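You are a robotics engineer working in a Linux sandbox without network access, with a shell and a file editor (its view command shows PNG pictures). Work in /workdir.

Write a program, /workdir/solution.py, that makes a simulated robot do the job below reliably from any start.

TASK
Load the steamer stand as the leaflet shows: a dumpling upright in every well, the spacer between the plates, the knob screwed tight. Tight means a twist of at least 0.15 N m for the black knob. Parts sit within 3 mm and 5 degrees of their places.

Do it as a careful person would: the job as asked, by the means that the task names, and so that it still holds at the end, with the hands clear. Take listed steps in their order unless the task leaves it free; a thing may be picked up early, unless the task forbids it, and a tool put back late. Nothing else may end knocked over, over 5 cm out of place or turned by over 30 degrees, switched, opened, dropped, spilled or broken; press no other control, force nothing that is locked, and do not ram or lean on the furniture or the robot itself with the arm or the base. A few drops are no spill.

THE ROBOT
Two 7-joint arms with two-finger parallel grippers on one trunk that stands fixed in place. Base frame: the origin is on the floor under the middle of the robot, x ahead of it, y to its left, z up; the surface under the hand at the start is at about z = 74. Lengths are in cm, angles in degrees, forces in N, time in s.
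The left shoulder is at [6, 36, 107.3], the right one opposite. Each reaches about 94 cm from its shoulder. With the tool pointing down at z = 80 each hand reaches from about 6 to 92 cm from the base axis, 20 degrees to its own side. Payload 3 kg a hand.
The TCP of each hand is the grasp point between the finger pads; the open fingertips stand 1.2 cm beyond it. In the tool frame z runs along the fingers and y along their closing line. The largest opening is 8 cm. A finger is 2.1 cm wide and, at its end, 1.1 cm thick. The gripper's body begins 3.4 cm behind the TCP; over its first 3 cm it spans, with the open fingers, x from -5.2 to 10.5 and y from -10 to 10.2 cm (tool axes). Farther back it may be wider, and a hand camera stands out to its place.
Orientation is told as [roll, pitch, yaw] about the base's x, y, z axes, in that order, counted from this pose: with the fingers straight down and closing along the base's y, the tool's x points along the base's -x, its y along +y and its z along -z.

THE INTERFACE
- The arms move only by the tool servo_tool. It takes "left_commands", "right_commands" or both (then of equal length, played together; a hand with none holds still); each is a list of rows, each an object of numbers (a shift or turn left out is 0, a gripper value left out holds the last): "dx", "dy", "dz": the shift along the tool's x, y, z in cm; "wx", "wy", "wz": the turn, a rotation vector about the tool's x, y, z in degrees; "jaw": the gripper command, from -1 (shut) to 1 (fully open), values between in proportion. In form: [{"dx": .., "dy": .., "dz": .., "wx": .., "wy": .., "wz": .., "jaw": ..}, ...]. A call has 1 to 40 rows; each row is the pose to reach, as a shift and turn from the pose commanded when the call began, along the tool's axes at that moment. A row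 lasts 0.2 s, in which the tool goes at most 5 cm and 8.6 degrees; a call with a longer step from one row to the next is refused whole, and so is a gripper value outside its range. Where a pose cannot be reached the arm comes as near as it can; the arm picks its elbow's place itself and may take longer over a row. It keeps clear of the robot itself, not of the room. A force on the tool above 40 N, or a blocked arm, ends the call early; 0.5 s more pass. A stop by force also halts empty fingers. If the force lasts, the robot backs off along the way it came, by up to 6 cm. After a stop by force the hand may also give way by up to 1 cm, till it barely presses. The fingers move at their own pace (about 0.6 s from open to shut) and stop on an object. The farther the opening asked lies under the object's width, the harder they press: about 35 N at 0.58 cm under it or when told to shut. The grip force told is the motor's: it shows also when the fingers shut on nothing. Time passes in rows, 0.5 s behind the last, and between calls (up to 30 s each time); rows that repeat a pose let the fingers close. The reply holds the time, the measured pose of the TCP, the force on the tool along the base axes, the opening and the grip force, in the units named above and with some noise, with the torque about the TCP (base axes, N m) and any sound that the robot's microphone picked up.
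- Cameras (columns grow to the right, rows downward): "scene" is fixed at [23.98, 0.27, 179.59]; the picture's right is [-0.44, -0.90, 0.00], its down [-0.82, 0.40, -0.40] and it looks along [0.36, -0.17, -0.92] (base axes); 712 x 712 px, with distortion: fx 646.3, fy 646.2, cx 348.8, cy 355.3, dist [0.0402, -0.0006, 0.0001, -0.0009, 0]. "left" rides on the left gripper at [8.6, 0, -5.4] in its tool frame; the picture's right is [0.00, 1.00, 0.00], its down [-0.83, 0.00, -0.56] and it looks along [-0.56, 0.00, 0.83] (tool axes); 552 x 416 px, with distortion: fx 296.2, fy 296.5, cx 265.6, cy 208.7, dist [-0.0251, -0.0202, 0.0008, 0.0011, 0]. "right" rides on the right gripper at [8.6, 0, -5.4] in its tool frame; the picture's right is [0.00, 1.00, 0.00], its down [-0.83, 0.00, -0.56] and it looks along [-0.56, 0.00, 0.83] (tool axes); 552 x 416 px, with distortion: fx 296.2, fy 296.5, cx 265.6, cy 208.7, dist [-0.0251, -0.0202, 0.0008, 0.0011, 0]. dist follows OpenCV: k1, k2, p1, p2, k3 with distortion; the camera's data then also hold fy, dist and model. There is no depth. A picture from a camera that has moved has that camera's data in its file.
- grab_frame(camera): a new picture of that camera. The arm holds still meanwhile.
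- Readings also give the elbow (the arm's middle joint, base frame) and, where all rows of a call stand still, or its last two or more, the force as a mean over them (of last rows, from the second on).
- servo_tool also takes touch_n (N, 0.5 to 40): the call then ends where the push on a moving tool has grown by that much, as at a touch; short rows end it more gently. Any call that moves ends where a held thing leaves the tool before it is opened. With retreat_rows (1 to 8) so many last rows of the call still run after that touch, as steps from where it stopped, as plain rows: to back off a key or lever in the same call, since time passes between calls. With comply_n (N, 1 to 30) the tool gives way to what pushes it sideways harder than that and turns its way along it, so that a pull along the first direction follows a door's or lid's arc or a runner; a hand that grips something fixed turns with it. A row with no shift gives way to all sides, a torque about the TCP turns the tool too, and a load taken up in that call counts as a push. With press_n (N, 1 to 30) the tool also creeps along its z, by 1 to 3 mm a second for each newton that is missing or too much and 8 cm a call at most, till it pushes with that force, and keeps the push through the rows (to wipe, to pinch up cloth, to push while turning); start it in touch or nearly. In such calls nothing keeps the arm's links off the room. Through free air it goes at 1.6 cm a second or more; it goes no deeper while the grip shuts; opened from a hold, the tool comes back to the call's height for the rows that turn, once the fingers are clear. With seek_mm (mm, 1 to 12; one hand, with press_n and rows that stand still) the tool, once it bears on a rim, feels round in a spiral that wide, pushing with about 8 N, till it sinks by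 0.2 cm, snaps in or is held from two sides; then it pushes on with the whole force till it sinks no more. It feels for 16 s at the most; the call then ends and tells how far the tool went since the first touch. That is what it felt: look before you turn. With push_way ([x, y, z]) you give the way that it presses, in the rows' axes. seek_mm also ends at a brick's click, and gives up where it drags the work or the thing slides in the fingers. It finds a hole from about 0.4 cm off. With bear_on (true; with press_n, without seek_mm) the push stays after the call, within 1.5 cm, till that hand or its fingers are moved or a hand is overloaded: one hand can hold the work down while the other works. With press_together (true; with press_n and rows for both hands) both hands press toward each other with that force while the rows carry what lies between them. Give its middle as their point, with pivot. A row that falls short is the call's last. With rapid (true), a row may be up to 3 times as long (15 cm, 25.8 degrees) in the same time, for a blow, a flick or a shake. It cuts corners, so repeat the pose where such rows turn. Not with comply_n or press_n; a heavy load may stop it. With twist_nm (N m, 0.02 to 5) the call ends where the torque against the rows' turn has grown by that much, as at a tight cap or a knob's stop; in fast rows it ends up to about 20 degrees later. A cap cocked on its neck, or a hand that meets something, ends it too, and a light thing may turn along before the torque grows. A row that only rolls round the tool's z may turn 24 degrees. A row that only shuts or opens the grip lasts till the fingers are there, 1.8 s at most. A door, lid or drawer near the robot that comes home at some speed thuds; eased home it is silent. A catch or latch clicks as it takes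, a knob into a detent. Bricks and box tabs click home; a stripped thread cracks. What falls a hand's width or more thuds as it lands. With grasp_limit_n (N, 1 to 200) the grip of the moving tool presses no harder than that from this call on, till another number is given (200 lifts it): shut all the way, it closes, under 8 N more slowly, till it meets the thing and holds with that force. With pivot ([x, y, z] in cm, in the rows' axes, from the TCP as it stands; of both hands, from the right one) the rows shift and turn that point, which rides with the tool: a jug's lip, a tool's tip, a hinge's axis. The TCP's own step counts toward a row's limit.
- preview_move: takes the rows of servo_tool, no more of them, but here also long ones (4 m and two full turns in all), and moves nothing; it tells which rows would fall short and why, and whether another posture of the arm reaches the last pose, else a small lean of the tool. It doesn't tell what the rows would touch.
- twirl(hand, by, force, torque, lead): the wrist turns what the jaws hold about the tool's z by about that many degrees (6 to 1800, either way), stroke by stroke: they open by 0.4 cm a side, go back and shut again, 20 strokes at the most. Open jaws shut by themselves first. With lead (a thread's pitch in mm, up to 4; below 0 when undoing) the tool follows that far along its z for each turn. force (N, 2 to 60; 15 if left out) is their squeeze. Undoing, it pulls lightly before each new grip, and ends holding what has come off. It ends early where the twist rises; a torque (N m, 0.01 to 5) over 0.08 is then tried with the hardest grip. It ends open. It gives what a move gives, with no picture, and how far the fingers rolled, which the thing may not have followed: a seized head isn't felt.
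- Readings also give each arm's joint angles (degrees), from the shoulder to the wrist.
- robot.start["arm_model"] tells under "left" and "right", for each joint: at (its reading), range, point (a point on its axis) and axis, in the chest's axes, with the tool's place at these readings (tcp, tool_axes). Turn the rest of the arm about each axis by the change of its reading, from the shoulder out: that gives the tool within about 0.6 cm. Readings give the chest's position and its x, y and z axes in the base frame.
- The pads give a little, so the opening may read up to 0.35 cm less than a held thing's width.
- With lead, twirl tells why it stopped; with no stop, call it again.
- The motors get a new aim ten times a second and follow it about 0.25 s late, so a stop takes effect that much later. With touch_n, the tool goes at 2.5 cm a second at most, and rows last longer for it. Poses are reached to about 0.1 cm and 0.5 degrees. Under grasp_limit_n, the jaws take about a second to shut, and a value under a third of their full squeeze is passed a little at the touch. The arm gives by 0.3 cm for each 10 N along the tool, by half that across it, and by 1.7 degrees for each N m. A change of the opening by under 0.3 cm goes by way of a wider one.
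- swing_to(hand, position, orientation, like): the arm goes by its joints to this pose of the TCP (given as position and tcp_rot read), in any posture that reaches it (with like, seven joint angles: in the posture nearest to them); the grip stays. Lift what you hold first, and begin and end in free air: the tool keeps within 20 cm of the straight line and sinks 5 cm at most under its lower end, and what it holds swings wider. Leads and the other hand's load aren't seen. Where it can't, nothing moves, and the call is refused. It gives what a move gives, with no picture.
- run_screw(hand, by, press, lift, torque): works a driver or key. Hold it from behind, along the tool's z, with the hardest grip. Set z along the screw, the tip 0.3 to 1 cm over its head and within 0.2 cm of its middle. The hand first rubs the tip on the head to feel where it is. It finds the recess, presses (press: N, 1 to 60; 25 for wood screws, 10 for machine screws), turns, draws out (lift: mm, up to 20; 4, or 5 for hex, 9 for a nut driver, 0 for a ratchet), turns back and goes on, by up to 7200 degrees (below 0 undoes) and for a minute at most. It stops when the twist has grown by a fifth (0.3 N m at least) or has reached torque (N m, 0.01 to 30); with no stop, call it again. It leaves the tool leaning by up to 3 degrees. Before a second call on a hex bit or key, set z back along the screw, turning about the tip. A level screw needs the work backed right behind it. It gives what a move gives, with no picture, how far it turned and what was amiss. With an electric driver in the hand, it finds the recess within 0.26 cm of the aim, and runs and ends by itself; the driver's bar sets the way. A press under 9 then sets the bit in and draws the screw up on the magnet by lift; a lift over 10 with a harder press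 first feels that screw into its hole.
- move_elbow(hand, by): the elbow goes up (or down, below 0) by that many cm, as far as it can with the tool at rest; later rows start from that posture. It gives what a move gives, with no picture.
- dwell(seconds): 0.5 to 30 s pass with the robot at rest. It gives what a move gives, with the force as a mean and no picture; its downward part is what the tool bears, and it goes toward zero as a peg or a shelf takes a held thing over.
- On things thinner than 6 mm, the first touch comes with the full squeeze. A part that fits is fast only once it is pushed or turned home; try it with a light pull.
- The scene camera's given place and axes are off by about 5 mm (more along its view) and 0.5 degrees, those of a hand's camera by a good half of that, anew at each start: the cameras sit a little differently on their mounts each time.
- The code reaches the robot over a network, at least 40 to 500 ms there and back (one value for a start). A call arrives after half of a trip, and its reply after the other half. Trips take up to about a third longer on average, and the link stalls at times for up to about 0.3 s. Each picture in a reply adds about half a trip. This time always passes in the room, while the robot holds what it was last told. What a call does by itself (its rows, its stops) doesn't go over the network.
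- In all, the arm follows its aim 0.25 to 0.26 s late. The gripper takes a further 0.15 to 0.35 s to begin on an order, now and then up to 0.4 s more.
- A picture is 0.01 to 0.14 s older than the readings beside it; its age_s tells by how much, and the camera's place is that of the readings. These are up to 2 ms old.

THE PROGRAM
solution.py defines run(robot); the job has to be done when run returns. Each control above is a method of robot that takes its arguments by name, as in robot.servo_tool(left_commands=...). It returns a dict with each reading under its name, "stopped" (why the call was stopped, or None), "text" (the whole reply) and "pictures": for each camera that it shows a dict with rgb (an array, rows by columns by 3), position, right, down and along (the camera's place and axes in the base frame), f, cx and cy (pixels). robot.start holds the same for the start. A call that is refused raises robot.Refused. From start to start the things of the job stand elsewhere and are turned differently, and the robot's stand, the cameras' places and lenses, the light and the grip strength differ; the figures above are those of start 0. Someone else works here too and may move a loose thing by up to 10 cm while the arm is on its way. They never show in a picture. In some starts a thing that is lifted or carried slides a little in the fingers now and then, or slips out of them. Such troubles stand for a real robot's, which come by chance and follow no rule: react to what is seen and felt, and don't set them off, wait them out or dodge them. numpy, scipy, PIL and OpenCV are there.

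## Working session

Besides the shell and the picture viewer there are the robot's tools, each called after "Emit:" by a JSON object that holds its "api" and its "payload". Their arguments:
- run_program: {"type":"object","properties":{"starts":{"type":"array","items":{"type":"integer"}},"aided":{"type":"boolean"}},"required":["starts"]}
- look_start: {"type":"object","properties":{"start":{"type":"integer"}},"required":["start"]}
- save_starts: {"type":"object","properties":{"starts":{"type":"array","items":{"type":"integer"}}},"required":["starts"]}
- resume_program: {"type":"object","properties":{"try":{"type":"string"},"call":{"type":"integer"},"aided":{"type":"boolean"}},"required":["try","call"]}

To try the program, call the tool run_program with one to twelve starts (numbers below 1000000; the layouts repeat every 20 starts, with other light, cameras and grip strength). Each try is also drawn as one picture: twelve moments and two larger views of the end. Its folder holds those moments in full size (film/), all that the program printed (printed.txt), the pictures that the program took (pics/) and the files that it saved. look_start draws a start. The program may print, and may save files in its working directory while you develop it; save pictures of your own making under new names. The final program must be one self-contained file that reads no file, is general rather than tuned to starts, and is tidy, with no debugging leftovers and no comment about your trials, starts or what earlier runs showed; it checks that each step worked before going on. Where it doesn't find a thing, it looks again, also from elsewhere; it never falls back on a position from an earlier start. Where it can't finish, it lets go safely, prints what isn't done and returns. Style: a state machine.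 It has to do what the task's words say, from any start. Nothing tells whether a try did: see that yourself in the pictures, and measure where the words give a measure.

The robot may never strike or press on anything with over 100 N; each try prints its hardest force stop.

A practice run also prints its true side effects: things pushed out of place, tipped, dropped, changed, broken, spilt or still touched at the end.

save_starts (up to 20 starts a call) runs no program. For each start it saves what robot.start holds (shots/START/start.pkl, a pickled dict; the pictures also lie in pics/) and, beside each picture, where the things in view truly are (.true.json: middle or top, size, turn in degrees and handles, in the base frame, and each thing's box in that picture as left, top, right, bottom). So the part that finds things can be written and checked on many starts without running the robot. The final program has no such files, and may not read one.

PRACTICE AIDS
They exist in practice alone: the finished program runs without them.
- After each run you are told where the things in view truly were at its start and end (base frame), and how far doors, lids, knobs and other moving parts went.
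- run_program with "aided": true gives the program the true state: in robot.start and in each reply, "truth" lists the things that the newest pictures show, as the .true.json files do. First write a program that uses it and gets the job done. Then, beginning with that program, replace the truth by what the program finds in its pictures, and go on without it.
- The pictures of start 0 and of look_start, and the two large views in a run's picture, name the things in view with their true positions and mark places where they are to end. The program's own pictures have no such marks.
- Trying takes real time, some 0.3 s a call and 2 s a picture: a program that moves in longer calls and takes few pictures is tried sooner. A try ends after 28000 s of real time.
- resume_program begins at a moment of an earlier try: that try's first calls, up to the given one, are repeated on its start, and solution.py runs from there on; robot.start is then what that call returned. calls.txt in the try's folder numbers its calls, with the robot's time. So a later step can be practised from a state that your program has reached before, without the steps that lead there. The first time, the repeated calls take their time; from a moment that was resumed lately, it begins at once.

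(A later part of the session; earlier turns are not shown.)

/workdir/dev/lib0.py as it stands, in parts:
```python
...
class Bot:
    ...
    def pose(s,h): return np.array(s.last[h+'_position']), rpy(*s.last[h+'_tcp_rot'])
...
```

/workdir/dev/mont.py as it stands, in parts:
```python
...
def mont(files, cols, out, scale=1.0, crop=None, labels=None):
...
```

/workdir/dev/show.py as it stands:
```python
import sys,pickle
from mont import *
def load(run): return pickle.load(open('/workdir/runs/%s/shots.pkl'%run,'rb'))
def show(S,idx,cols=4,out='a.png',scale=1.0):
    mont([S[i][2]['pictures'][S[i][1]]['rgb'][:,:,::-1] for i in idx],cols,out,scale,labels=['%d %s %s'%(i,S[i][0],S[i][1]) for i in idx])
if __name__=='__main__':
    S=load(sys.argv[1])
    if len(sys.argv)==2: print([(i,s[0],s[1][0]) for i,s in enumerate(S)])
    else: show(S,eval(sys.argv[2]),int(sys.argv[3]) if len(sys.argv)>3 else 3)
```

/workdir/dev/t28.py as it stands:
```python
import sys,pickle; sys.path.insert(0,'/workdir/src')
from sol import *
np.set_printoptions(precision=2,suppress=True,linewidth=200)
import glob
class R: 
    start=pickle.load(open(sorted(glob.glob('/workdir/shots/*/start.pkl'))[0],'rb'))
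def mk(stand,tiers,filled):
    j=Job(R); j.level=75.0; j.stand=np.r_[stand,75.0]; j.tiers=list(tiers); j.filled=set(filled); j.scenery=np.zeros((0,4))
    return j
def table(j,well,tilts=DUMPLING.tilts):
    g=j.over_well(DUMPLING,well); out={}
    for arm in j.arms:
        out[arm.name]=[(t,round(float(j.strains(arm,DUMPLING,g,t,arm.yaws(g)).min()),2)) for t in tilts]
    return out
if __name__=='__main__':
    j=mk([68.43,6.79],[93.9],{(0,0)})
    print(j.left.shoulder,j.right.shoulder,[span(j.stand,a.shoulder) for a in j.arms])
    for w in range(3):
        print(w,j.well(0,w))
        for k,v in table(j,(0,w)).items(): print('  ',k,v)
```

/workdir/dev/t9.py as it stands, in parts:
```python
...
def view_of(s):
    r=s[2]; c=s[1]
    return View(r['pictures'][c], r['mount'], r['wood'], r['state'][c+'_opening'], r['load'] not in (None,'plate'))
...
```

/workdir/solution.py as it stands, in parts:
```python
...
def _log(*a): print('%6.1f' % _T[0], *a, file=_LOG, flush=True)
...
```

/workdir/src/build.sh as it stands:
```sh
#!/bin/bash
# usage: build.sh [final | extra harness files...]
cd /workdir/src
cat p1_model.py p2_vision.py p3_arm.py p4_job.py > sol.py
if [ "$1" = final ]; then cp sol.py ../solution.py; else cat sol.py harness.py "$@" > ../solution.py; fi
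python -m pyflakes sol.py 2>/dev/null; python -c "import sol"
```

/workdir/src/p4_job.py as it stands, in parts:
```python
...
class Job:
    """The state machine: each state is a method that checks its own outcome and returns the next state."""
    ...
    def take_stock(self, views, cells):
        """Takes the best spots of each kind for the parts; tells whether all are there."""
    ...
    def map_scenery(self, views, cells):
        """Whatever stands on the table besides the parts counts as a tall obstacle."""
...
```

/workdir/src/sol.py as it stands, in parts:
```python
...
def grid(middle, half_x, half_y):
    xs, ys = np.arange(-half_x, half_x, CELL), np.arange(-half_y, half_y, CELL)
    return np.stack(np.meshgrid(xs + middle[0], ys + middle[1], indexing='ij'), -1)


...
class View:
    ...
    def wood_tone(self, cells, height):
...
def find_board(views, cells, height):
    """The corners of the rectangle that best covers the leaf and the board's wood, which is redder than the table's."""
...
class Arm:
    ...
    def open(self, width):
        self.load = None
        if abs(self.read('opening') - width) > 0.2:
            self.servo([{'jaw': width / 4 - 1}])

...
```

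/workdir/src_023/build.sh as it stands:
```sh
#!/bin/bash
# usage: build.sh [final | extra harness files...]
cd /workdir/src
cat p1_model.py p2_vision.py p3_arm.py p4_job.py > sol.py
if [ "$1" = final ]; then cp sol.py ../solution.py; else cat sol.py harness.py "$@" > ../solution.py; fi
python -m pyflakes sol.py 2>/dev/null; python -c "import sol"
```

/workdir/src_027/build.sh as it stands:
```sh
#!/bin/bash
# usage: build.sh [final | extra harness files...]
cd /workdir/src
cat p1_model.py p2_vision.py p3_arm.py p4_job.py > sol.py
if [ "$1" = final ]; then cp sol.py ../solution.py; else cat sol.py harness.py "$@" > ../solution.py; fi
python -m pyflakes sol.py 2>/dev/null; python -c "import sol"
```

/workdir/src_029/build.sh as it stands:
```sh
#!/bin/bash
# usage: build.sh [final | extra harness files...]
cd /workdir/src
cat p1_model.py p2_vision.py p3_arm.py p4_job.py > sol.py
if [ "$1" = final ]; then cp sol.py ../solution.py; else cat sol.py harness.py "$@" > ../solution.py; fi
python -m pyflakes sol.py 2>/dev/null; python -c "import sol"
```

```bash
cd /workdir/dev; ./lg 032_start44 0 180 200 | grep -v "MEAS" | head -70; cat > t29.py <<'E'
import sys,pickle; sys.path.insert(0,'/workdir/src')
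from t28 import *
from t9 import view_of
from show import load
run=sys.argv[1]; S=load(run)
first_=[s for s in S if s[0].startswith('begin')]
print([(i,s[0]) for i,s in enumerate(S[:30])])
j=Job(R); cells=grid((55+12,0),42,68); views=[]
woods={}
for s in first_:
    v=view_of(s)
    if s[1] not in woods: woods[s[1]]=v.wood_tone(cells,j.level)
    v.wood=woods[s[1]]; views.append(v)
    if len(views)%2==0:
        j.board=find_board(views,cells,j.level); print(j.take_stock(views,cells), j.stand,[(p.kind.name,p.pose[:2]) for p in j.loose])
j.map_scenery(views,cells)
print(np.unique(j.scenery[:,:2],axis=0))
pickle.dump((j.scenery,j.board),open('sc.pkl','wb'))
E
python t29.py 032_start44
```

```text
 2.7 l begin/park/go [58.87,50.99,102.46] [0.0,0.0,0.0] F [0.4,-0.6,0.4] Tz -0.03 op 7.98 ff 0.1 
 4.9 r begin/park/go [58.96,-51.19,102.56] [0.0,0.0,0.0] F [0.7,-0.1,-0.1] Tz 0.01 op 8.02 ff 0.0 
 7.4 l begin/look_over_table/go [55.06,25.91,112.37] [0.1,10.0,-0.1] F [0.2,-0.2,0.1] Tz -0.01 op 7.98 ff 0.0 
 7.4 PIC 0 left begin/look_over_table/look
 10.1 r begin/look_over_table/go [54.98,-25.81,112.5] [-0.1,9.9,-0.2] F [-0.6,0.0,-0.6] Tz -0.03 op 8.02 ff 0.2 
 10.1 PIC 1 right begin/look_over_table/look
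 15.7 l begin/look_over_table/go [67.08,26.09,112.48] [0.1,10.0,-0.1] F [-0.1,-0.3,-0.2] Tz 0.01 op 7.98 ff 0.1 
 15.7 PIC 2 left begin/look_over_table/look
 17.8 r begin/look_over_table/go [66.98,-25.9,112.41] [-0.1,10.1,0.2] F [-0.7,-0.6,0.6] Tz -0.01 op 8.02 ff 0.1 
 17.8 PIC 3 right begin/look_over_table/look
 26.9 l begin/look_over_table/park/go [58.92,51.1,102.42] [-0.1,0.3,0.2] F [-0.3,0.0,-0.1] Tz -0.03 op 7.98 ff 0.1 
 29.5 r begin/look_over_table/park/go [59.23,-50.96,102.39] [0.2,0.2,0.2] F [-0.6,-0.5,-0.2] Tz 0.01 op 8.02 ff 0.1 
 34.0 r calibrate/travel/go [72.13,1.68,93.19] [-0.1,-0.4,29.3] F [0.1,-0.1,1.1] Tz -0.02 op 8.02 ff 0.1 
 34.9 r calibrate/slide [72.13,1.66,93.2] [-0.1,-0.4,29.3] F [0.2,0.3,-0.4] Tz 0.01 op 8.02 ff 0.1 
 34.9 PIC 4 right calibrate/look
 34.9 SETBACK the stand has moved calibrate
 38.9 r recover/clear_hands/park/go [59.3,-50.89,102.77] [-0.2,0.1,0.2] F [-0.1,0.4,0.4] Tz 0.03 op 8.02 ff 0.0 
 41.6 l recover/look_over_table/go [69.16,25.78,112.53] [0.1,10.3,0.2] F [0.4,0.1,0.7] Tz 0.01 op 7.98 ff 0.0 
 41.6 PIC 5 left recover/look_over_table/look
 44.4 r recover/look_over_table/go [69.22,-25.97,112.18] [0.2,10.1,-0.1] F [0.2,0.3,-0.6] Tz 0.02 op 8.02 ff 0.0 
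 44.4 PIC 6 right recover/look_over_table/look
 49.5 l recover/look_over_table/park/go [59.32,51.07,102.56] [0.0,-0.2,-0.1] F [-0.8,0.2,0.0] Tz 0.0 op 7.98 ff 0.0 
 52.1 r recover/look_over_table/park/go [59.03,-51.29,102.8] [-0.3,0.1,0.3] F [-0.8,-0.1,0.0] Tz -0.01 op 8.02 ff 0.0 
 56.4 r calibrate/travel/go [71.91,8.71,93.01] [0.2,-0.1,33.8] F [0.7,-0.1,0.5] Tz -0.03 op 8.02 ff 0.1 
 57.2 r calibrate/slide [71.92,8.69,93.03] [0.2,-0.1,33.8] F [-0.3,-0.1,-0.4] Tz -0.02 op 8.02 ff 0.1 
 57.2 PIC 7 right calibrate/look
 60.9 r calibrate/travel/go [68.83,12.67,93.02] [-0.1,-0.3,-45.4] F [-0.6,-0.4,0.1] Tz 0.06 op 8.02 ff 0.0 
 61.7 r calibrate/slide [68.82,12.67,93.01] [-0.1,-0.3,-45.4] F [1.1,1.2,-0.3] Tz 0.03 op 8.02 ff 0.1 
 61.7 PIC 8 right calibrate/look
 63.8 r calibrate/travel/go [70.12,0.07,92.91] [0.3,22.3,-45.6] F [0.2,0.2,0.0] Tz 0.01 op 8.02 ff 0.1 
 64.6 r calibrate/slide [70.13,0.07,92.9] [0.3,22.3,-45.6] F [0.1,-0.3,-0.3] Tz 0.0 op 8.02 ff 0.0 
 64.6 PIC 9 right calibrate/look
 68.5 r calibrate/travel/go [62.6,2.58,93.07] [-0.3,-10.1,33.9] F [0.4,0.1,-0.1] Tz -0.04 op 8.02 ff 0.0 
 69.3 r calibrate/slide [62.61,2.59,93.06] [-0.3,-10.1,33.8] F [0.3,0.0,-0.4] Tz 0.0 op 8.02 ff 0.0 
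 69.3 PIC 10 right calibrate/look
 73.2 r calibrate/travel/go [63.16,10.55,93.03] [0.1,21.7,114.5] F [-0.1,1.6,-0.1] Tz -0.02 op 8.02 ff 0.1 
 74.0 r calibrate/slide [63.16,10.55,93.04] [0.0,21.6,114.4] F [-0.3,0.4,0.8] Tz 0.0 op 8.02 ff 0.0 
 74.0 PIC 11 right calibrate/look
 76.3 r calibrate/travel/go [74.19,4.67,92.98] [0.3,0.3,114.5] F [-0.5,-0.6,-0.3] Tz 0.0 op 8.02 ff 0.0 
 77.2 r calibrate/slide [74.19,4.67,92.97] [0.3,0.3,114.5] F [-1.4,-0.3,0.0] Tz 0.02 op 8.02 ff 0.1 
 77.2 PIC 12 right calibrate/look
 77.2 CAL [72.19 9.29 75. 0. 0. 0. ] [-0.23 -0.16 -0.42 0.12 0.24 -0.06] 0.9594594594594594 [72.2,9.3,81.4]
 82.1 r calibrate/use/park/go [58.65,-50.84,102.45] [0.2,-0.3,-0.2] F [0.5,0.8,0.6] Tz 0.0 op 8.02 ff 0.0 
 85.6 l calibrate/travel/go [71.91,9.45,92.81] [0.3,0.0,-21.9] F [-0.1,-0.6,-1.1] Tz 0.03 op 7.98 ff 0.1 
 86.4 l calibrate/slide [71.91,9.47,92.83] [0.3,0.0,-21.9] F [0.2,0.5,0.5] Tz 0.02 op 7.98 ff 0.1 
 86.4 PIC 13 left calibrate/look
 90.1 l calibrate/travel/go [80.83,11.43,93.13] [0.1,-0.1,-102.0] F [-0.1,-0.5,-0.4] Tz 0.02 op 7.98 ff 0.1 
 91.0 l calibrate/slide [80.83,11.43,93.14] [0.2,-0.2,-102.0] F [-0.7,-0.6,0.5] Tz 0.01 op 7.98 ff 0.1 
 91.0 PIC 14 left calibrate/look
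 93.2 l calibrate/travel/go [63.28,6.17,93.19] [-0.2,22.1,-102.2] F [-0.1,-0.1,-1.2] Tz 0.0 op 7.98 ff 0.1 
 94.0 l calibrate/slide [63.28,6.18,93.17] [-0.3,22.1,-102.2] F [0.2,-0.8,-0.8] Tz 0.01 op 7.98 ff 0.1 
 94.0 PIC 15 left calibrate/look
 97.9 l calibrate/travel/go [61.05,13.69,92.74] [-0.2,-10.2,-22.2] F [0.1,-0.6,0.2] Tz -0.02 op 7.98 ff 0.0 
 98.8 l calibrate/slide [61.05,13.69,92.74] [-0.2,-10.2,-22.2] F [0.8,0.0,0.4] Tz 0.03 op 7.98 ff 0.0 
 98.8 PIC 16 left calibrate/look
 102.8 l calibrate/travel/go [68.17,17.9,93.06] [0.1,21.9,58.3] F [-0.6,-0.4,0.2] Tz -0.01 op 7.98 ff 0.0 
 103.7 l calibrate/slide [68.17,17.9,93.07] [0.1,21.9,58.3] F [-0.5,0.3,-1.0] Tz 0.02 op 7.98 ff 0.0 
 103.7 PIC 17 left calibrate/look
 106.0 l calibrate/travel/go [76.82,1.69,92.96] [0.1,0.2,57.8] F [0.7,0.7,0.2] Tz 0.0 op 7.98 ff 0.0 
 106.8 l calibrate/slide [76.82,1.69,92.98] [0.1,0.2,57.8] F [0.0,0.8,0.5] Tz 0.0 op 7.98 ff 0.0 
 106.8 PIC 18 left calibrate/look
 106.8 CAL [72.18 9.27 75.04 0. 0. 0. ] [ 0.12 0.04 0.3 0.32 -0.06 0.04] 0.9493670886075949 [72.2,9.3,81.4]
 109.6 l make_room/view_stack/travel/go [72.93,9.43,92.64] [-0.1,9.8,23.4] F [0.6,-0.3,-0.3] Tz 0.02 op 7.98 ff 0.0 
 109.6 PIC 19 left make_room/view_stack/look
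 113.7 l make_room/hover/use/park/go [59.03,51.17,103.16] [-0.1,0.1,-0.4] F [0.8,-0.7,0.0] Tz -0.01 op 7.98 ff 0.0 
 115.3 r make_room/hover/open [58.72,-50.83,102.47] [0.2,-0.3,-0.1] F [-0.1,0.5,-0.5] Tz -0.03 op 2.96 ff 0.0 
 119.7 r make_room/hover/travel/go [72.45,9.06,92.43] [0.1,-19.8,64.1] F [0.1,0.1,-0.1] Tz -0.04 op 2.96 ff 0.1 
 120.9 r make_room/hover/go [72.15,9.19,93.41] [0.1,-19.8,64.6] F [0.0,-0.6,0.3] Tz 0.0 op 2.96 ff 0.0 
 120.9 PIC 20 right make_room/look
 124.2 r make_room/straddle/go [72.07,9.32,88.45] [0.1,-20.0,64.2] F [-0.5,-0.4,-0.2] Tz 0.0 op 2.96 ff 0.0 
[(0, 'begin/look_over_table/look'), (1, 'begin/look_over_table/look'), (2, 'begin/look_over_table/look'), (3, 'begin/look_over_table/look'), (4, 'calibrate/look'), (5, 'recover/look_over_table/look'), (6, 'recover/look_over_table/look'), (7, 'calibrate/look'), (8, 'calibrate/look'), (9, 'calibrate/look'), (10, 'calibrate/look'), (11, 'calibrate/look'), (12, 'calibrate/look'), (13, 'calibrate/look'), (14, 'calibrate/look'), (15, 'calibrate/look'), (16, 'calibrate/look'), (17, 'calibrate/look'), (18, 'calibrate/look'), (19, 'make_room/view_stack/look'), (20, 'make_room/look'), (21, 'make_room/view_stack/look'), (22, 'lower_plate/view_stack/look'), (23, 'lower_plate/mount_plate/fetch/take/sight/look'), (24, 'lower_plate/mount_plate/fetch/take/grasp/look'), (25, 'lower_plate/mount_plate/fetch/take/grasp/look'), (26, 'lower_plate/mount_plate/plate_in_hand/look'), (27, 'lower_plate/mount_plate/watch_stand/look'), (28, 'lower_plate/mount_plate/plate_in_hand/look'), (29, 'lower_plate/mount_plate/watch_stand/look')]
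True [72.25  1.75 74.5 ] [('plate', array([69.  , 28.75])), ('plate', array([86.  , 18.75])), ('knob', array([87.5 , 34.25])), ('spacer', array([ 88.25, -14.25])), ('dumpling', array([ 76.25, -14.  ])), ('dumpling', array([ 76.25, -23.75])), ('dumpling', array([ 76.25, -33.25])), ('dumpling', array([ 66.25, -14.  ])), ('dumpling', array([ 65.75, -25.5 ])), ('dumpling', array([ 66.25, -33.  ]))]
True [72.25  1.75 74.5 ] [('plate', array([85.5, 18.5])), ('plate', array([69.  , 28.75])), ('knob', array([87.25, 34.25])), ('spacer', array([ 88.5, -14. ])), ('dumpling', array([ 76.25, -14.  ])), ('dumpling', array([ 76.25, -23.75])), ('dumpling', array([ 76.25, -33.25])), ('dumpling', array([ 66.25, -14.  ])), ('dumpling', array([ 65.75, -25.5 ])), ('dumpling', array([ 66.25, -33.  ]))]
[[ 38.75  -8.75]
 [ 38.75  -6.75]
 [ 38.75  -4.75]
 [ 39.75 -38.5 ]
 [ 39.75 -36.5 ]
 [ 39.75 -34.5 ]
 [ 39.75 -32.5 ]
 [ 39.75 -30.5 ]
 [ 39.75 -16.5 ]
 [ 39.75 -14.5 ]
 [ 39.75 -12.5 ]
 [ 39.75 -10.5 ]
 [ 39.75  13.75]
 [ 39.75  15.75]
 [ 40.   -40.25]
 [ 40.   -28.5 ]
 [ 40.   -26.5 ]
 [ 40.   -24.5 ]
 [ 40.   -22.5 ]
 [ 40.   -20.5 ]
 [ 40.   -18.5 ]
 [ 40.    17.75]
 [ 40.    19.75]
 [ 40.    21.75]
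 [ 40.    25.75]
 [ 40.    27.75]
 [ 40.    29.75]
 [ 40.    31.75]
 [ 40.    33.75]
 [ 40.    35.75]
 [ 40.    37.75]
 [ 40.75  -5.  ]
 [ 40.75  12.25]
 [ 40.75  23.75]
 [ 40.75  45.25]
 [ 41.25  39.5 ]
 [ 41.75   6.5 ]
 [ 41.75   8.5 ]
 [ 41.75  43.5 ]
 [ 42.   -40.75]
 [ 42.    10.5 ]
 [ 42.    41.5 ]
 [ 42.25  47.25]
 [ 42.5  -46.75]
 [ 42.5   -3.5 ]
 [ 42.75   4.5 ]
 [ 43.   -44.75]
 [ 43.25 -42.75]
 [ 43.25   2.5 ]
 [ 43.5   -1.5 ]
 [ 43.5   49.25]
 [ 43.75 -48.5 ]
 [ 43.75   0.5 ]
 [ 44.75  51.25]
 [ 45.75 -50.  ]
 [ 46.25  53.25]
 [ 47.5   55.25]
 [ 47.75 -51.5 ]
 [ 48.75  -1.5 ]
 [ 48.75  57.25]
 [ 49.     0.5 ]
 [ 49.     2.5 ]
 [ 49.5    4.5 ]
 [ 49.75 -53.  ]
 [ 49.75  -3.5 ]
 [ 50.    59.25]
 [ 51.25   5.5 ]
 [ 51.5   61.25]
 [ 51.75 -54.5 ]
 [ 51.75  -3.  ]
 [ 52.5   42.25]
 [ 52.75  20.25]
 [ 52.75  22.25]
 [ 52.75  24.25]
 [ 52.75  28.25]
 [ 52.75  30.25]
 [ 52.75  32.25]
 [ 52.75  34.25]
 [ 52.75  36.25]
 [ 52.75  38.25]
 [ 52.75  40.25]
 [ 52.75  63.25]
 [ 53.   -32.5 ]
 [ 53.   -30.5 ]
 [ 53.   -28.5 ]
 [ 53.   -12.5 ]
 [ 53.   -10.5 ]
 [ 53.    -8.5 ]
 [ 53.    -6.5 ]
 [ 53.    -4.5 ]
 [ 53.    -2.5 ]
 [ 53.     4.25]
 [ 53.     6.25]
 [ 53.     8.25]
 [ 53.    10.25]
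 [ 53.    12.25]
 [ 53.    14.25]
 [ 53.    16.25]
 [ 53.    18.25]
 [ 53.    26.25]
 [ 53.    44.25]
 [ 53.    46.25]
 [ 53.    48.25]
 [ 53.    50.25]
 [ 53.    52.25]
 [ 53.    54.25]
 [ 53.    56.25]
 [ 53.    58.25]
 [ 53.    60.25]
 [ 53.    62.25]
 [ 53.25 -36.5 ]
 [ 53.25 -34.5 ]
 [ 53.25 -26.5 ]
 [ 53.25 -24.5 ]
 [ 53.25 -22.5 ]
 [ 53.25 -20.5 ]
 [ 53.25 -18.5 ]
 [ 53.25 -16.5 ]
 [ 53.25 -14.5 ]
 [ 53.75 -56.  ]
 [ 53.75 -38.5 ]
 [ 54.75 -40.5 ]
 [ 55.75 -57.5 ]
 [ 56.   -42.5 ]
 [ 57.75 -59.  ]
 [ 58.   -44.25]
 [ 59.75 -60.5 ]
 [ 59.75  50.  ]
 [ 59.75  51.25]
 [ 59.75  53.25]
 [ 59.75  55.25]
 [ 59.75  57.25]
 [ 59.75  59.25]
 [ 60.   -45.5 ]
 [ 61.    59.75]
 [ 61.5   48.5 ]
 [ 61.75 -62.  ]
 [ 62.   -46.  ]
 [ 62.    58.25]
 [ 62.5   56.5 ]
 [ 63.    54.5 ]
 [ 63.5   48.5 ]
 [ 63.75 -63.5 ]
 [ 64.   -46.5 ]
 [ 64.25  52.5 ]
 [ 65.5   48.5 ]
 [ 65.75 -64.5 ]
 [ 66.   -46.5 ]
 [ 66.    51.  ]
 [ 67.5   48.5 ]
 [ 67.75 -65.25]
 [ 68.   -64.  ]
 [ 68.   -46.5 ]
 [ 68.    51.5 ]
 [ 68.25 -62.  ]
 [ 69.25 -65.5 ]
 [ 69.5  -60.25]
 [ 69.5   48.5 ]
 [ 70.   -46.75]
 [ 70.    52.5 ]
 [ 71.5  -61.  ]
 [ 71.5   48.5 ]
 [ 71.5   50.5 ]
 [ 72.   -46.75]
 [ 72.25 -62.5 ]
 [ 73.5   48.5 ]
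 [ 73.5   50.  ]
 [ 74.   -62.25]
 [ 74.   -46.75]
 [ 74.75 -66.75]
 [ 75.25 -67.  ]
 [ 75.5   48.5 ]
 [ 75.5   51.  ]
 [ 75.75 -65.  ]
 [ 76.   -63.  ]
 [ 76.   -46.5 ]
 [ 76.5  -65.25]
 [ 77.25 -67.  ]
 [ 77.25 -60.75]
 [ 77.25  53.  ]
 [ 77.5   48.5 ]
 [ 77.75 -66.75]
 [ 77.75 -64.  ]
 [ 78.   -58.75]
 [ 78.   -46.5 ]
 [ 78.25 -62.75]
 [ 79.25  54.75]
 [ 79.5   48.5 ]
 [ 80.   -58.5 ]
 [ 80.   -46.5 ]
 [ 80.75 -60.5 ]
 [ 80.75  56.75]
 [ 80.75  58.75]
 [ 81.    66.75]
 [ 81.25  60.75]
 [ 81.5   48.5 ]
 [ 81.5   62.75]
 [ 81.5   64.75]
 [ 82.   -46.5 ]
 [ 82.5  -64.  ]
 [ 82.75 -62.  ]
 [ 83.    66.75]
 [ 83.5   48.5 ]
 [ 83.5   65.5 ]
 [ 84.   -46.25]
 [ 84.25  63.5 ]
 [ 84.5  -63.5 ]
 [ 84.75  61.5 ]
 [ 85.    59.5 ]
 [ 85.5   48.5 ]
 [ 85.5   57.5 ]
 [ 86.   -46.25]
 [ 86.5  -62.  ]
 [ 86.5   53.75]
 [ 87.    55.75]
 [ 87.25  56.75]
 [ 87.5   48.5 ]
 [ 88.   -46.25]
 [ 88.    51.75]
 [ 88.5  -60.25]
 [ 89.5   48.5 ]
 [ 89.75  50.75]
 [ 90.   -46.25]
 [ 90.5  -58.75]
 [ 91.5   48.5 ]
 [ 91.75  50.25]
 [ 92.   -46.25]
 [ 92.5  -57.  ]
 [ 93.   -49.25]
 [ 93.   -47.25]
 [ 93.    52.  ]
 [ 93.25 -55.25]
 [ 93.25 -53.25]
 [ 93.25 -51.25]
 [ 93.25  48.75]
 [ 93.25  50.75]
 [ 93.25  52.75]
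 [ 98.25  -7.75]
 [ 98.75  -9.75]
 [ 99.   -11.75]
 [ 99.25 -13.75]
 [ 99.25  -7.25]
 [ 99.75 -15.75]
 [100.   -17.75]
 [100.5  -19.75]
 [100.75 -21.75]
 [101.   -23.75]
 [101.25  -7.  ]
 [101.5  -25.75]
 [101.75 -27.75]
 [102.25 -29.75]
 [102.5  -31.75]
 [102.75 -33.75]
 [103.25 -35.75]
 [103.25  -6.75]
 [103.5  -37.75]
 [104.   -39.75]
 [104.5  -41.75]
 [105.25  -6.5 ]
 [106.5  -42.25]
 [107.25  -6.25]
 [107.75 -41.75]
 [107.75 -39.75]
 [107.75 -37.75]
 [107.75 -35.75]
 [107.75 -33.75]
 [107.75 -31.75]
 [107.75 -29.75]
 [107.75 -27.75]
 [107.75 -25.75]
 [107.75 -23.75]
 [107.75 -21.75]
 [107.75 -19.75]
 [107.75 -17.75]
 [107.75 -15.75]
 [107.75 -13.75]
 [107.75 -11.75]
 [107.75  -9.75]
 [107.75  -7.75]]
```

```bash
cd /workdir/dev; python show.py 032_start44 "[0,1,2,3]" 2; cat mont.py; cat data.py | head -30
```

```text
import sys, cv2, numpy as np
def mont(files, cols, out, scale=1.0, crop=None, labels=None):
    ims=[]
    for i,f in enumerate(files):
        im=cv2.imread(f) if isinstance(f,str) else f
        if crop: im=im[crop[1]:crop[3],crop[0]:crop[2]]
        if scale!=1: im=cv2.resize(im,None,fx=scale,fy=scale,interpolation=cv2.INTER_AREA if scale<1 else cv2.INTER_CUBIC)
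        im=im.copy()
        if labels: cv2.putText(im,str(labels[i]),(4,16),0,0.5,(0,255,255),1)
        ims.append(im)
    h=max(i.shape[0] for i in ims); w=max(i.shape[1] for i in ims)
    rows=(len(ims)+cols-1)//cols
    M=np.zeros((rows*h,cols*w,3),np.uint8)
    for k,im in enumerate(ims):
        M[k//cols*h:k//cols*h+im.shape[0],k%cols*w:k%cols*w+im.shape[1]]=im
    cv2.imwrite(out,M)
import pickle, json, numpy as np, os
def start(i):
    s=pickle.load(open('/workdir/shots/%d/start.pkl'%i,'rb')); T=[]
    for k in [i]+[k for k in range(i%20,60,20) if k!=i]:
      for c in ('scene','left','right'):
        j=json.load(open('/workdir/shots/%d/pics/000_%s.true.json'%(k,c)))
        for t in j['things']:
            if 'centre' in t and not any(t['name']==q['name'] and np.linalg.norm(np.subtract(t['centre'],q['centre']))<2 for q in T): T.append(t)
    return s,T
```

View /workdir/dev/a.png

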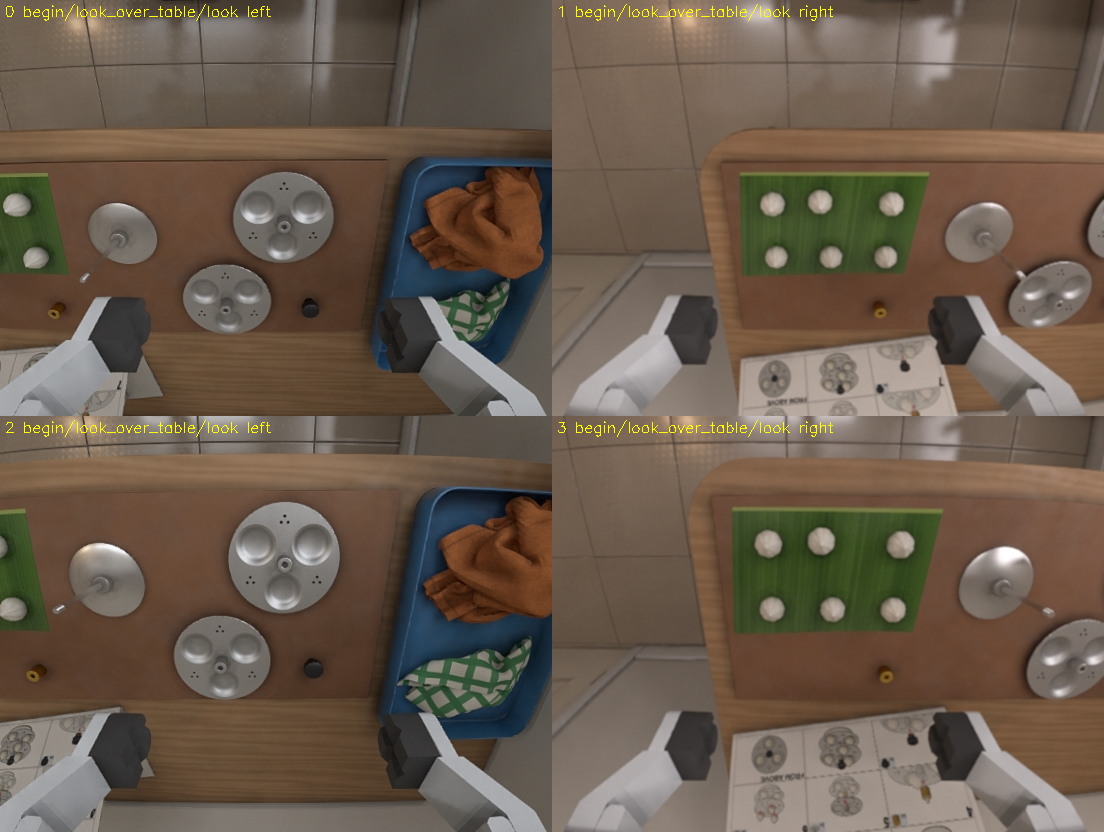

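```bash
cd /workdir/dev; python - <<'E'
from mont import *
mont(['/workdir/shots/%d/pics/000_scene.png'%i for i in range(20)],5,'a.png',0.5,labels=list(range(20)))
import json
for i in range(20):
    j=json.load(open('/workdir/shots/%d/pics/000_scene.true.json'%i))
    print(i,[(t['name'],t.get('centre') or t.get('top'),t.get('size')) for t in j['things'] if not any(w in t['name'] for w in ('dumpling','plate','knob','spacer','stand'))])
E
```

```text
0 [('brown board', [60.5, -8.6, 74.5], [86.0, 35.0, 1.0])]
1 [('brown board', [66.0, 2.0, 74.5], [86.0, 35.0, 1.0])]
2 [('brown board', [71.2, 7.3, 74.5], [86.0, 35.0, 1.0])]
3 [('brown board', [61.0, -3.0, 74.5], [86.0, 35.0, 1.0])]
4 [('brown board', [76.7, 1.9, 74.5], [86.0, 35.0, 1.0])]
5 [('brown board', [71.0, 7.0, 74.5], [86.0, 35.0, 1.0])]
6 [('brown board', [66.2, 7.7, 74.5], [86.0, 35.0, 1.0])]
7 [('brown board', [66.0, 7.0, 74.5], [86.0, 35.0, 1.0])]
8 [('orange t-shirt', [63.8, 56.2, 77.8], None)]
9 [('brown board', [66.0, 12.0, 74.5], [86.0, 35.0, 1.0])]
10 [('brown board', [56.0, 2.0, 74.5], [86.0, 35.0, 1.0])]
11 [('brown board', [61.0, 2.0, 74.5], [86.0, 35.0, 1.0])]
12 [('brown board', [66.0, 2.0, 74.5], [86.0, 35.0, 1.0])]
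13 [('brown board', [61.0, -3.0, 74.5], [86.0, 35.0, 1.0])]
14 [('brown board', [60.2, 11.9, 74.5], [86.0, 35.0, 1.0])]
15 [('brown board', [61.0, 7.0, 74.5], [86.0, 35.0, 1.0])]
16 [('brown board', [66.0, 7.0, 74.5], [86.0, 35.0, 1.0])]
17 [('brown board', [70.9, -3.3, 74.5], [86.0, 35.0, 1.0])]
18 [('brown board', [66.0, -3.0, 74.5], [86.0, 35.0, 1.0])]
19 [('brown board', [66.0, 7.0, 74.5], [86.0, 35.0, 1.0])]
```

View /workdir/dev/a.png

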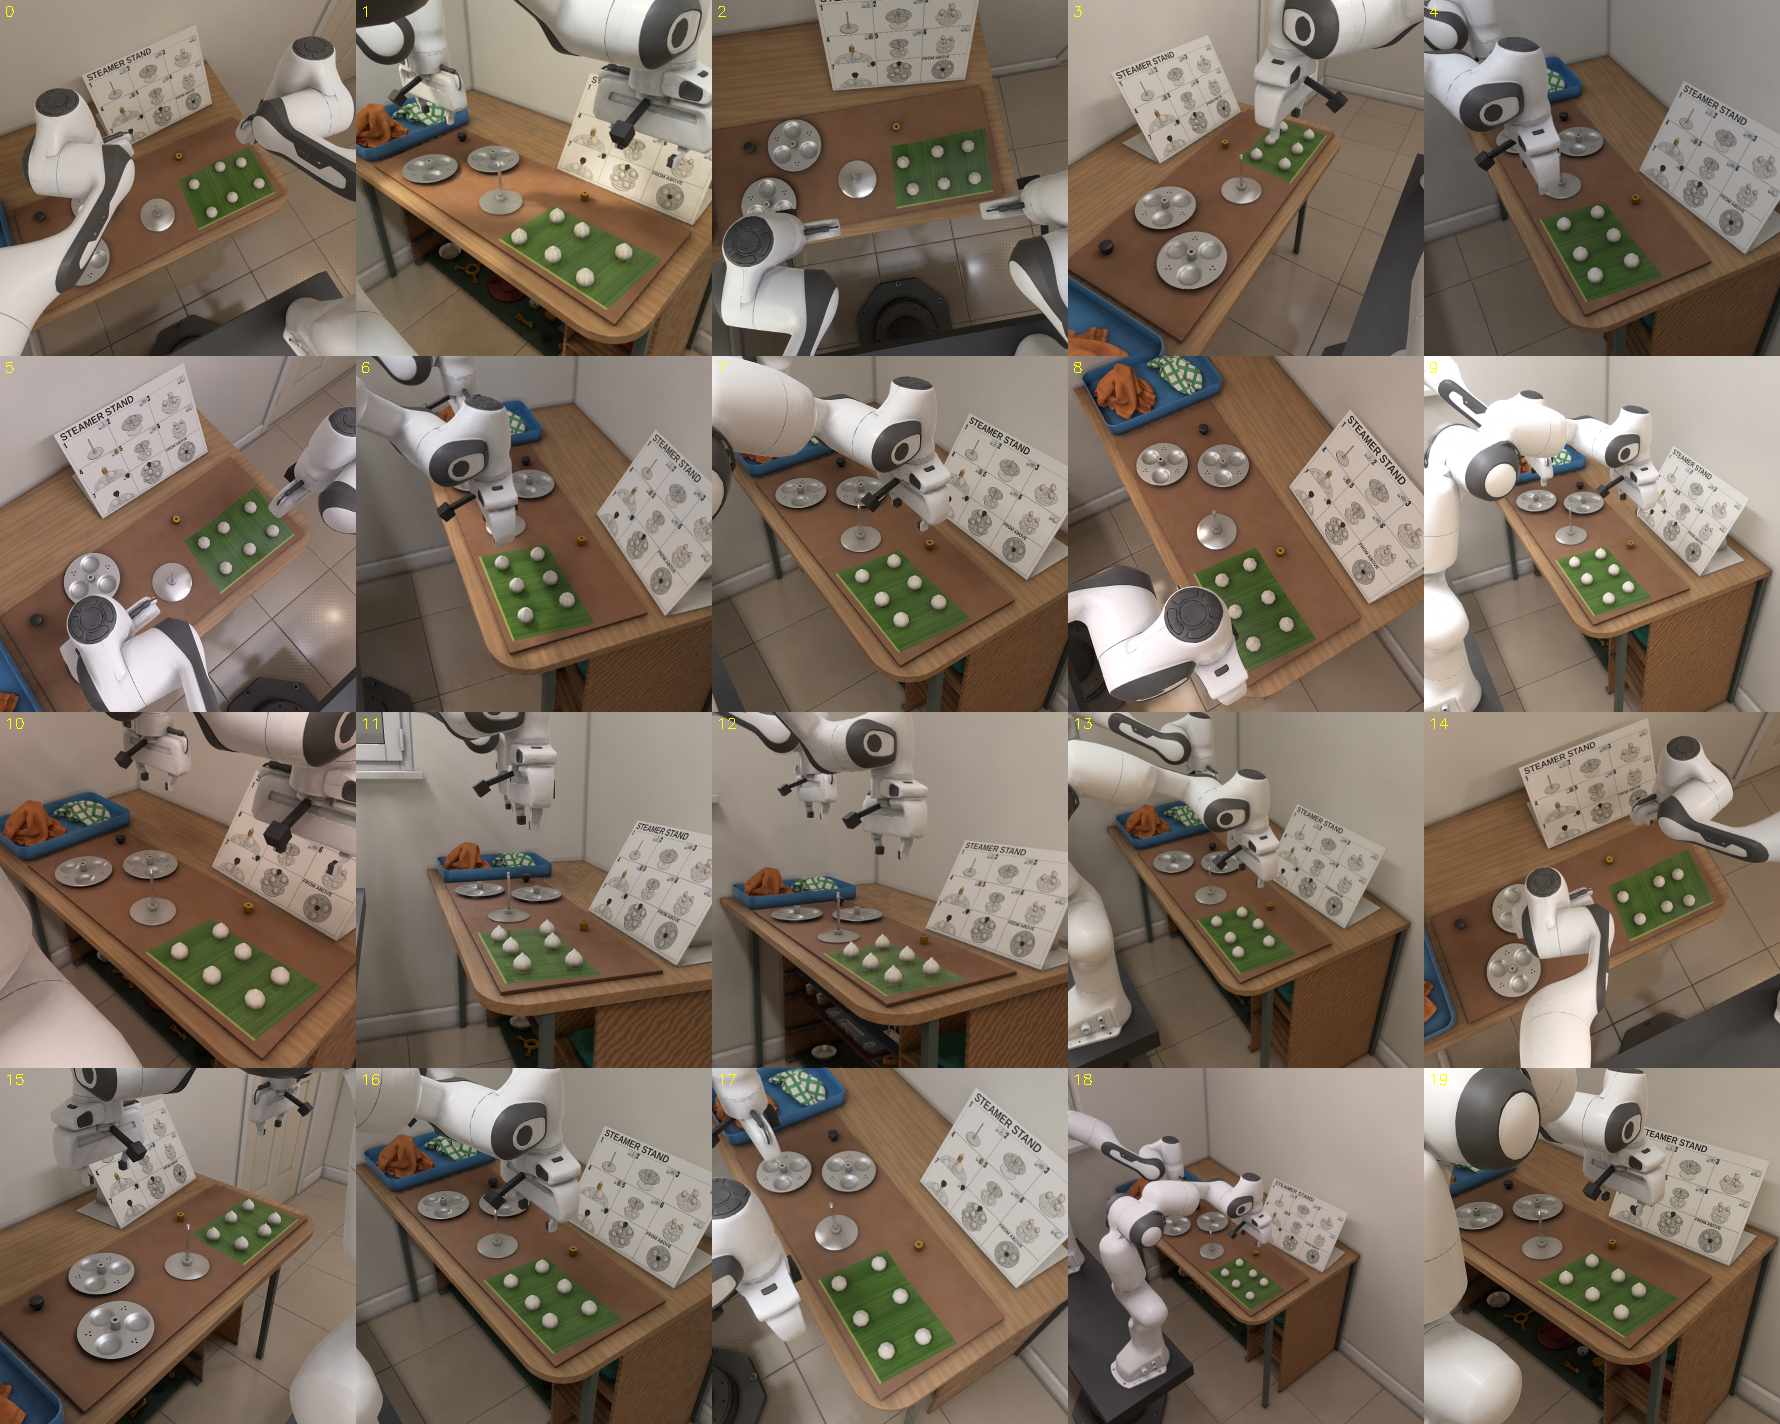

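```bash
cd /workdir; cp -r src src_032; cat > src/x_survey.py <<'E'

def _stop(self):
    _log('SURVEY', self.stand, [(p.kind.name, p.pose[:2]) for p in self.loose]); return None
Job.calibrate = _stop
E
cd src; ./build.sh x_survey.py 2>/dev/null || (cd ..; ls; ./build.sh x_survey.py); ls /workdir/src /workdir | head -40; tail -5 /workdir/solution.py
```

```text
/workdir:
dev
pics
runs
shots
solution.py
src
src_023
src_027
src_029
src_032
start0

/workdir/src:
build.sh
harness.py
p1_model.py
p2_vision.py
p3_arm.py
p4_job.py
sol.py
vis0.py
x_drop.py
x_near.py
x_slip.py
x_stack.py
x_stack_lo.py
x_stack_up.py
x_survey.py
        _log('CPU', __import__('time').process_time()); _log('END', j.stand, j.level, j.tiers, j.filled); _LOG.close(); pickle.dump(_SHOTS, open('shots.pkl', 'wb'))

def _stop(self):
    _log('SURVEY', self.stand, [(p.kind.name, p.pose[:2]) for p in self.loose]); return None
Job.calibrate = _stop
```

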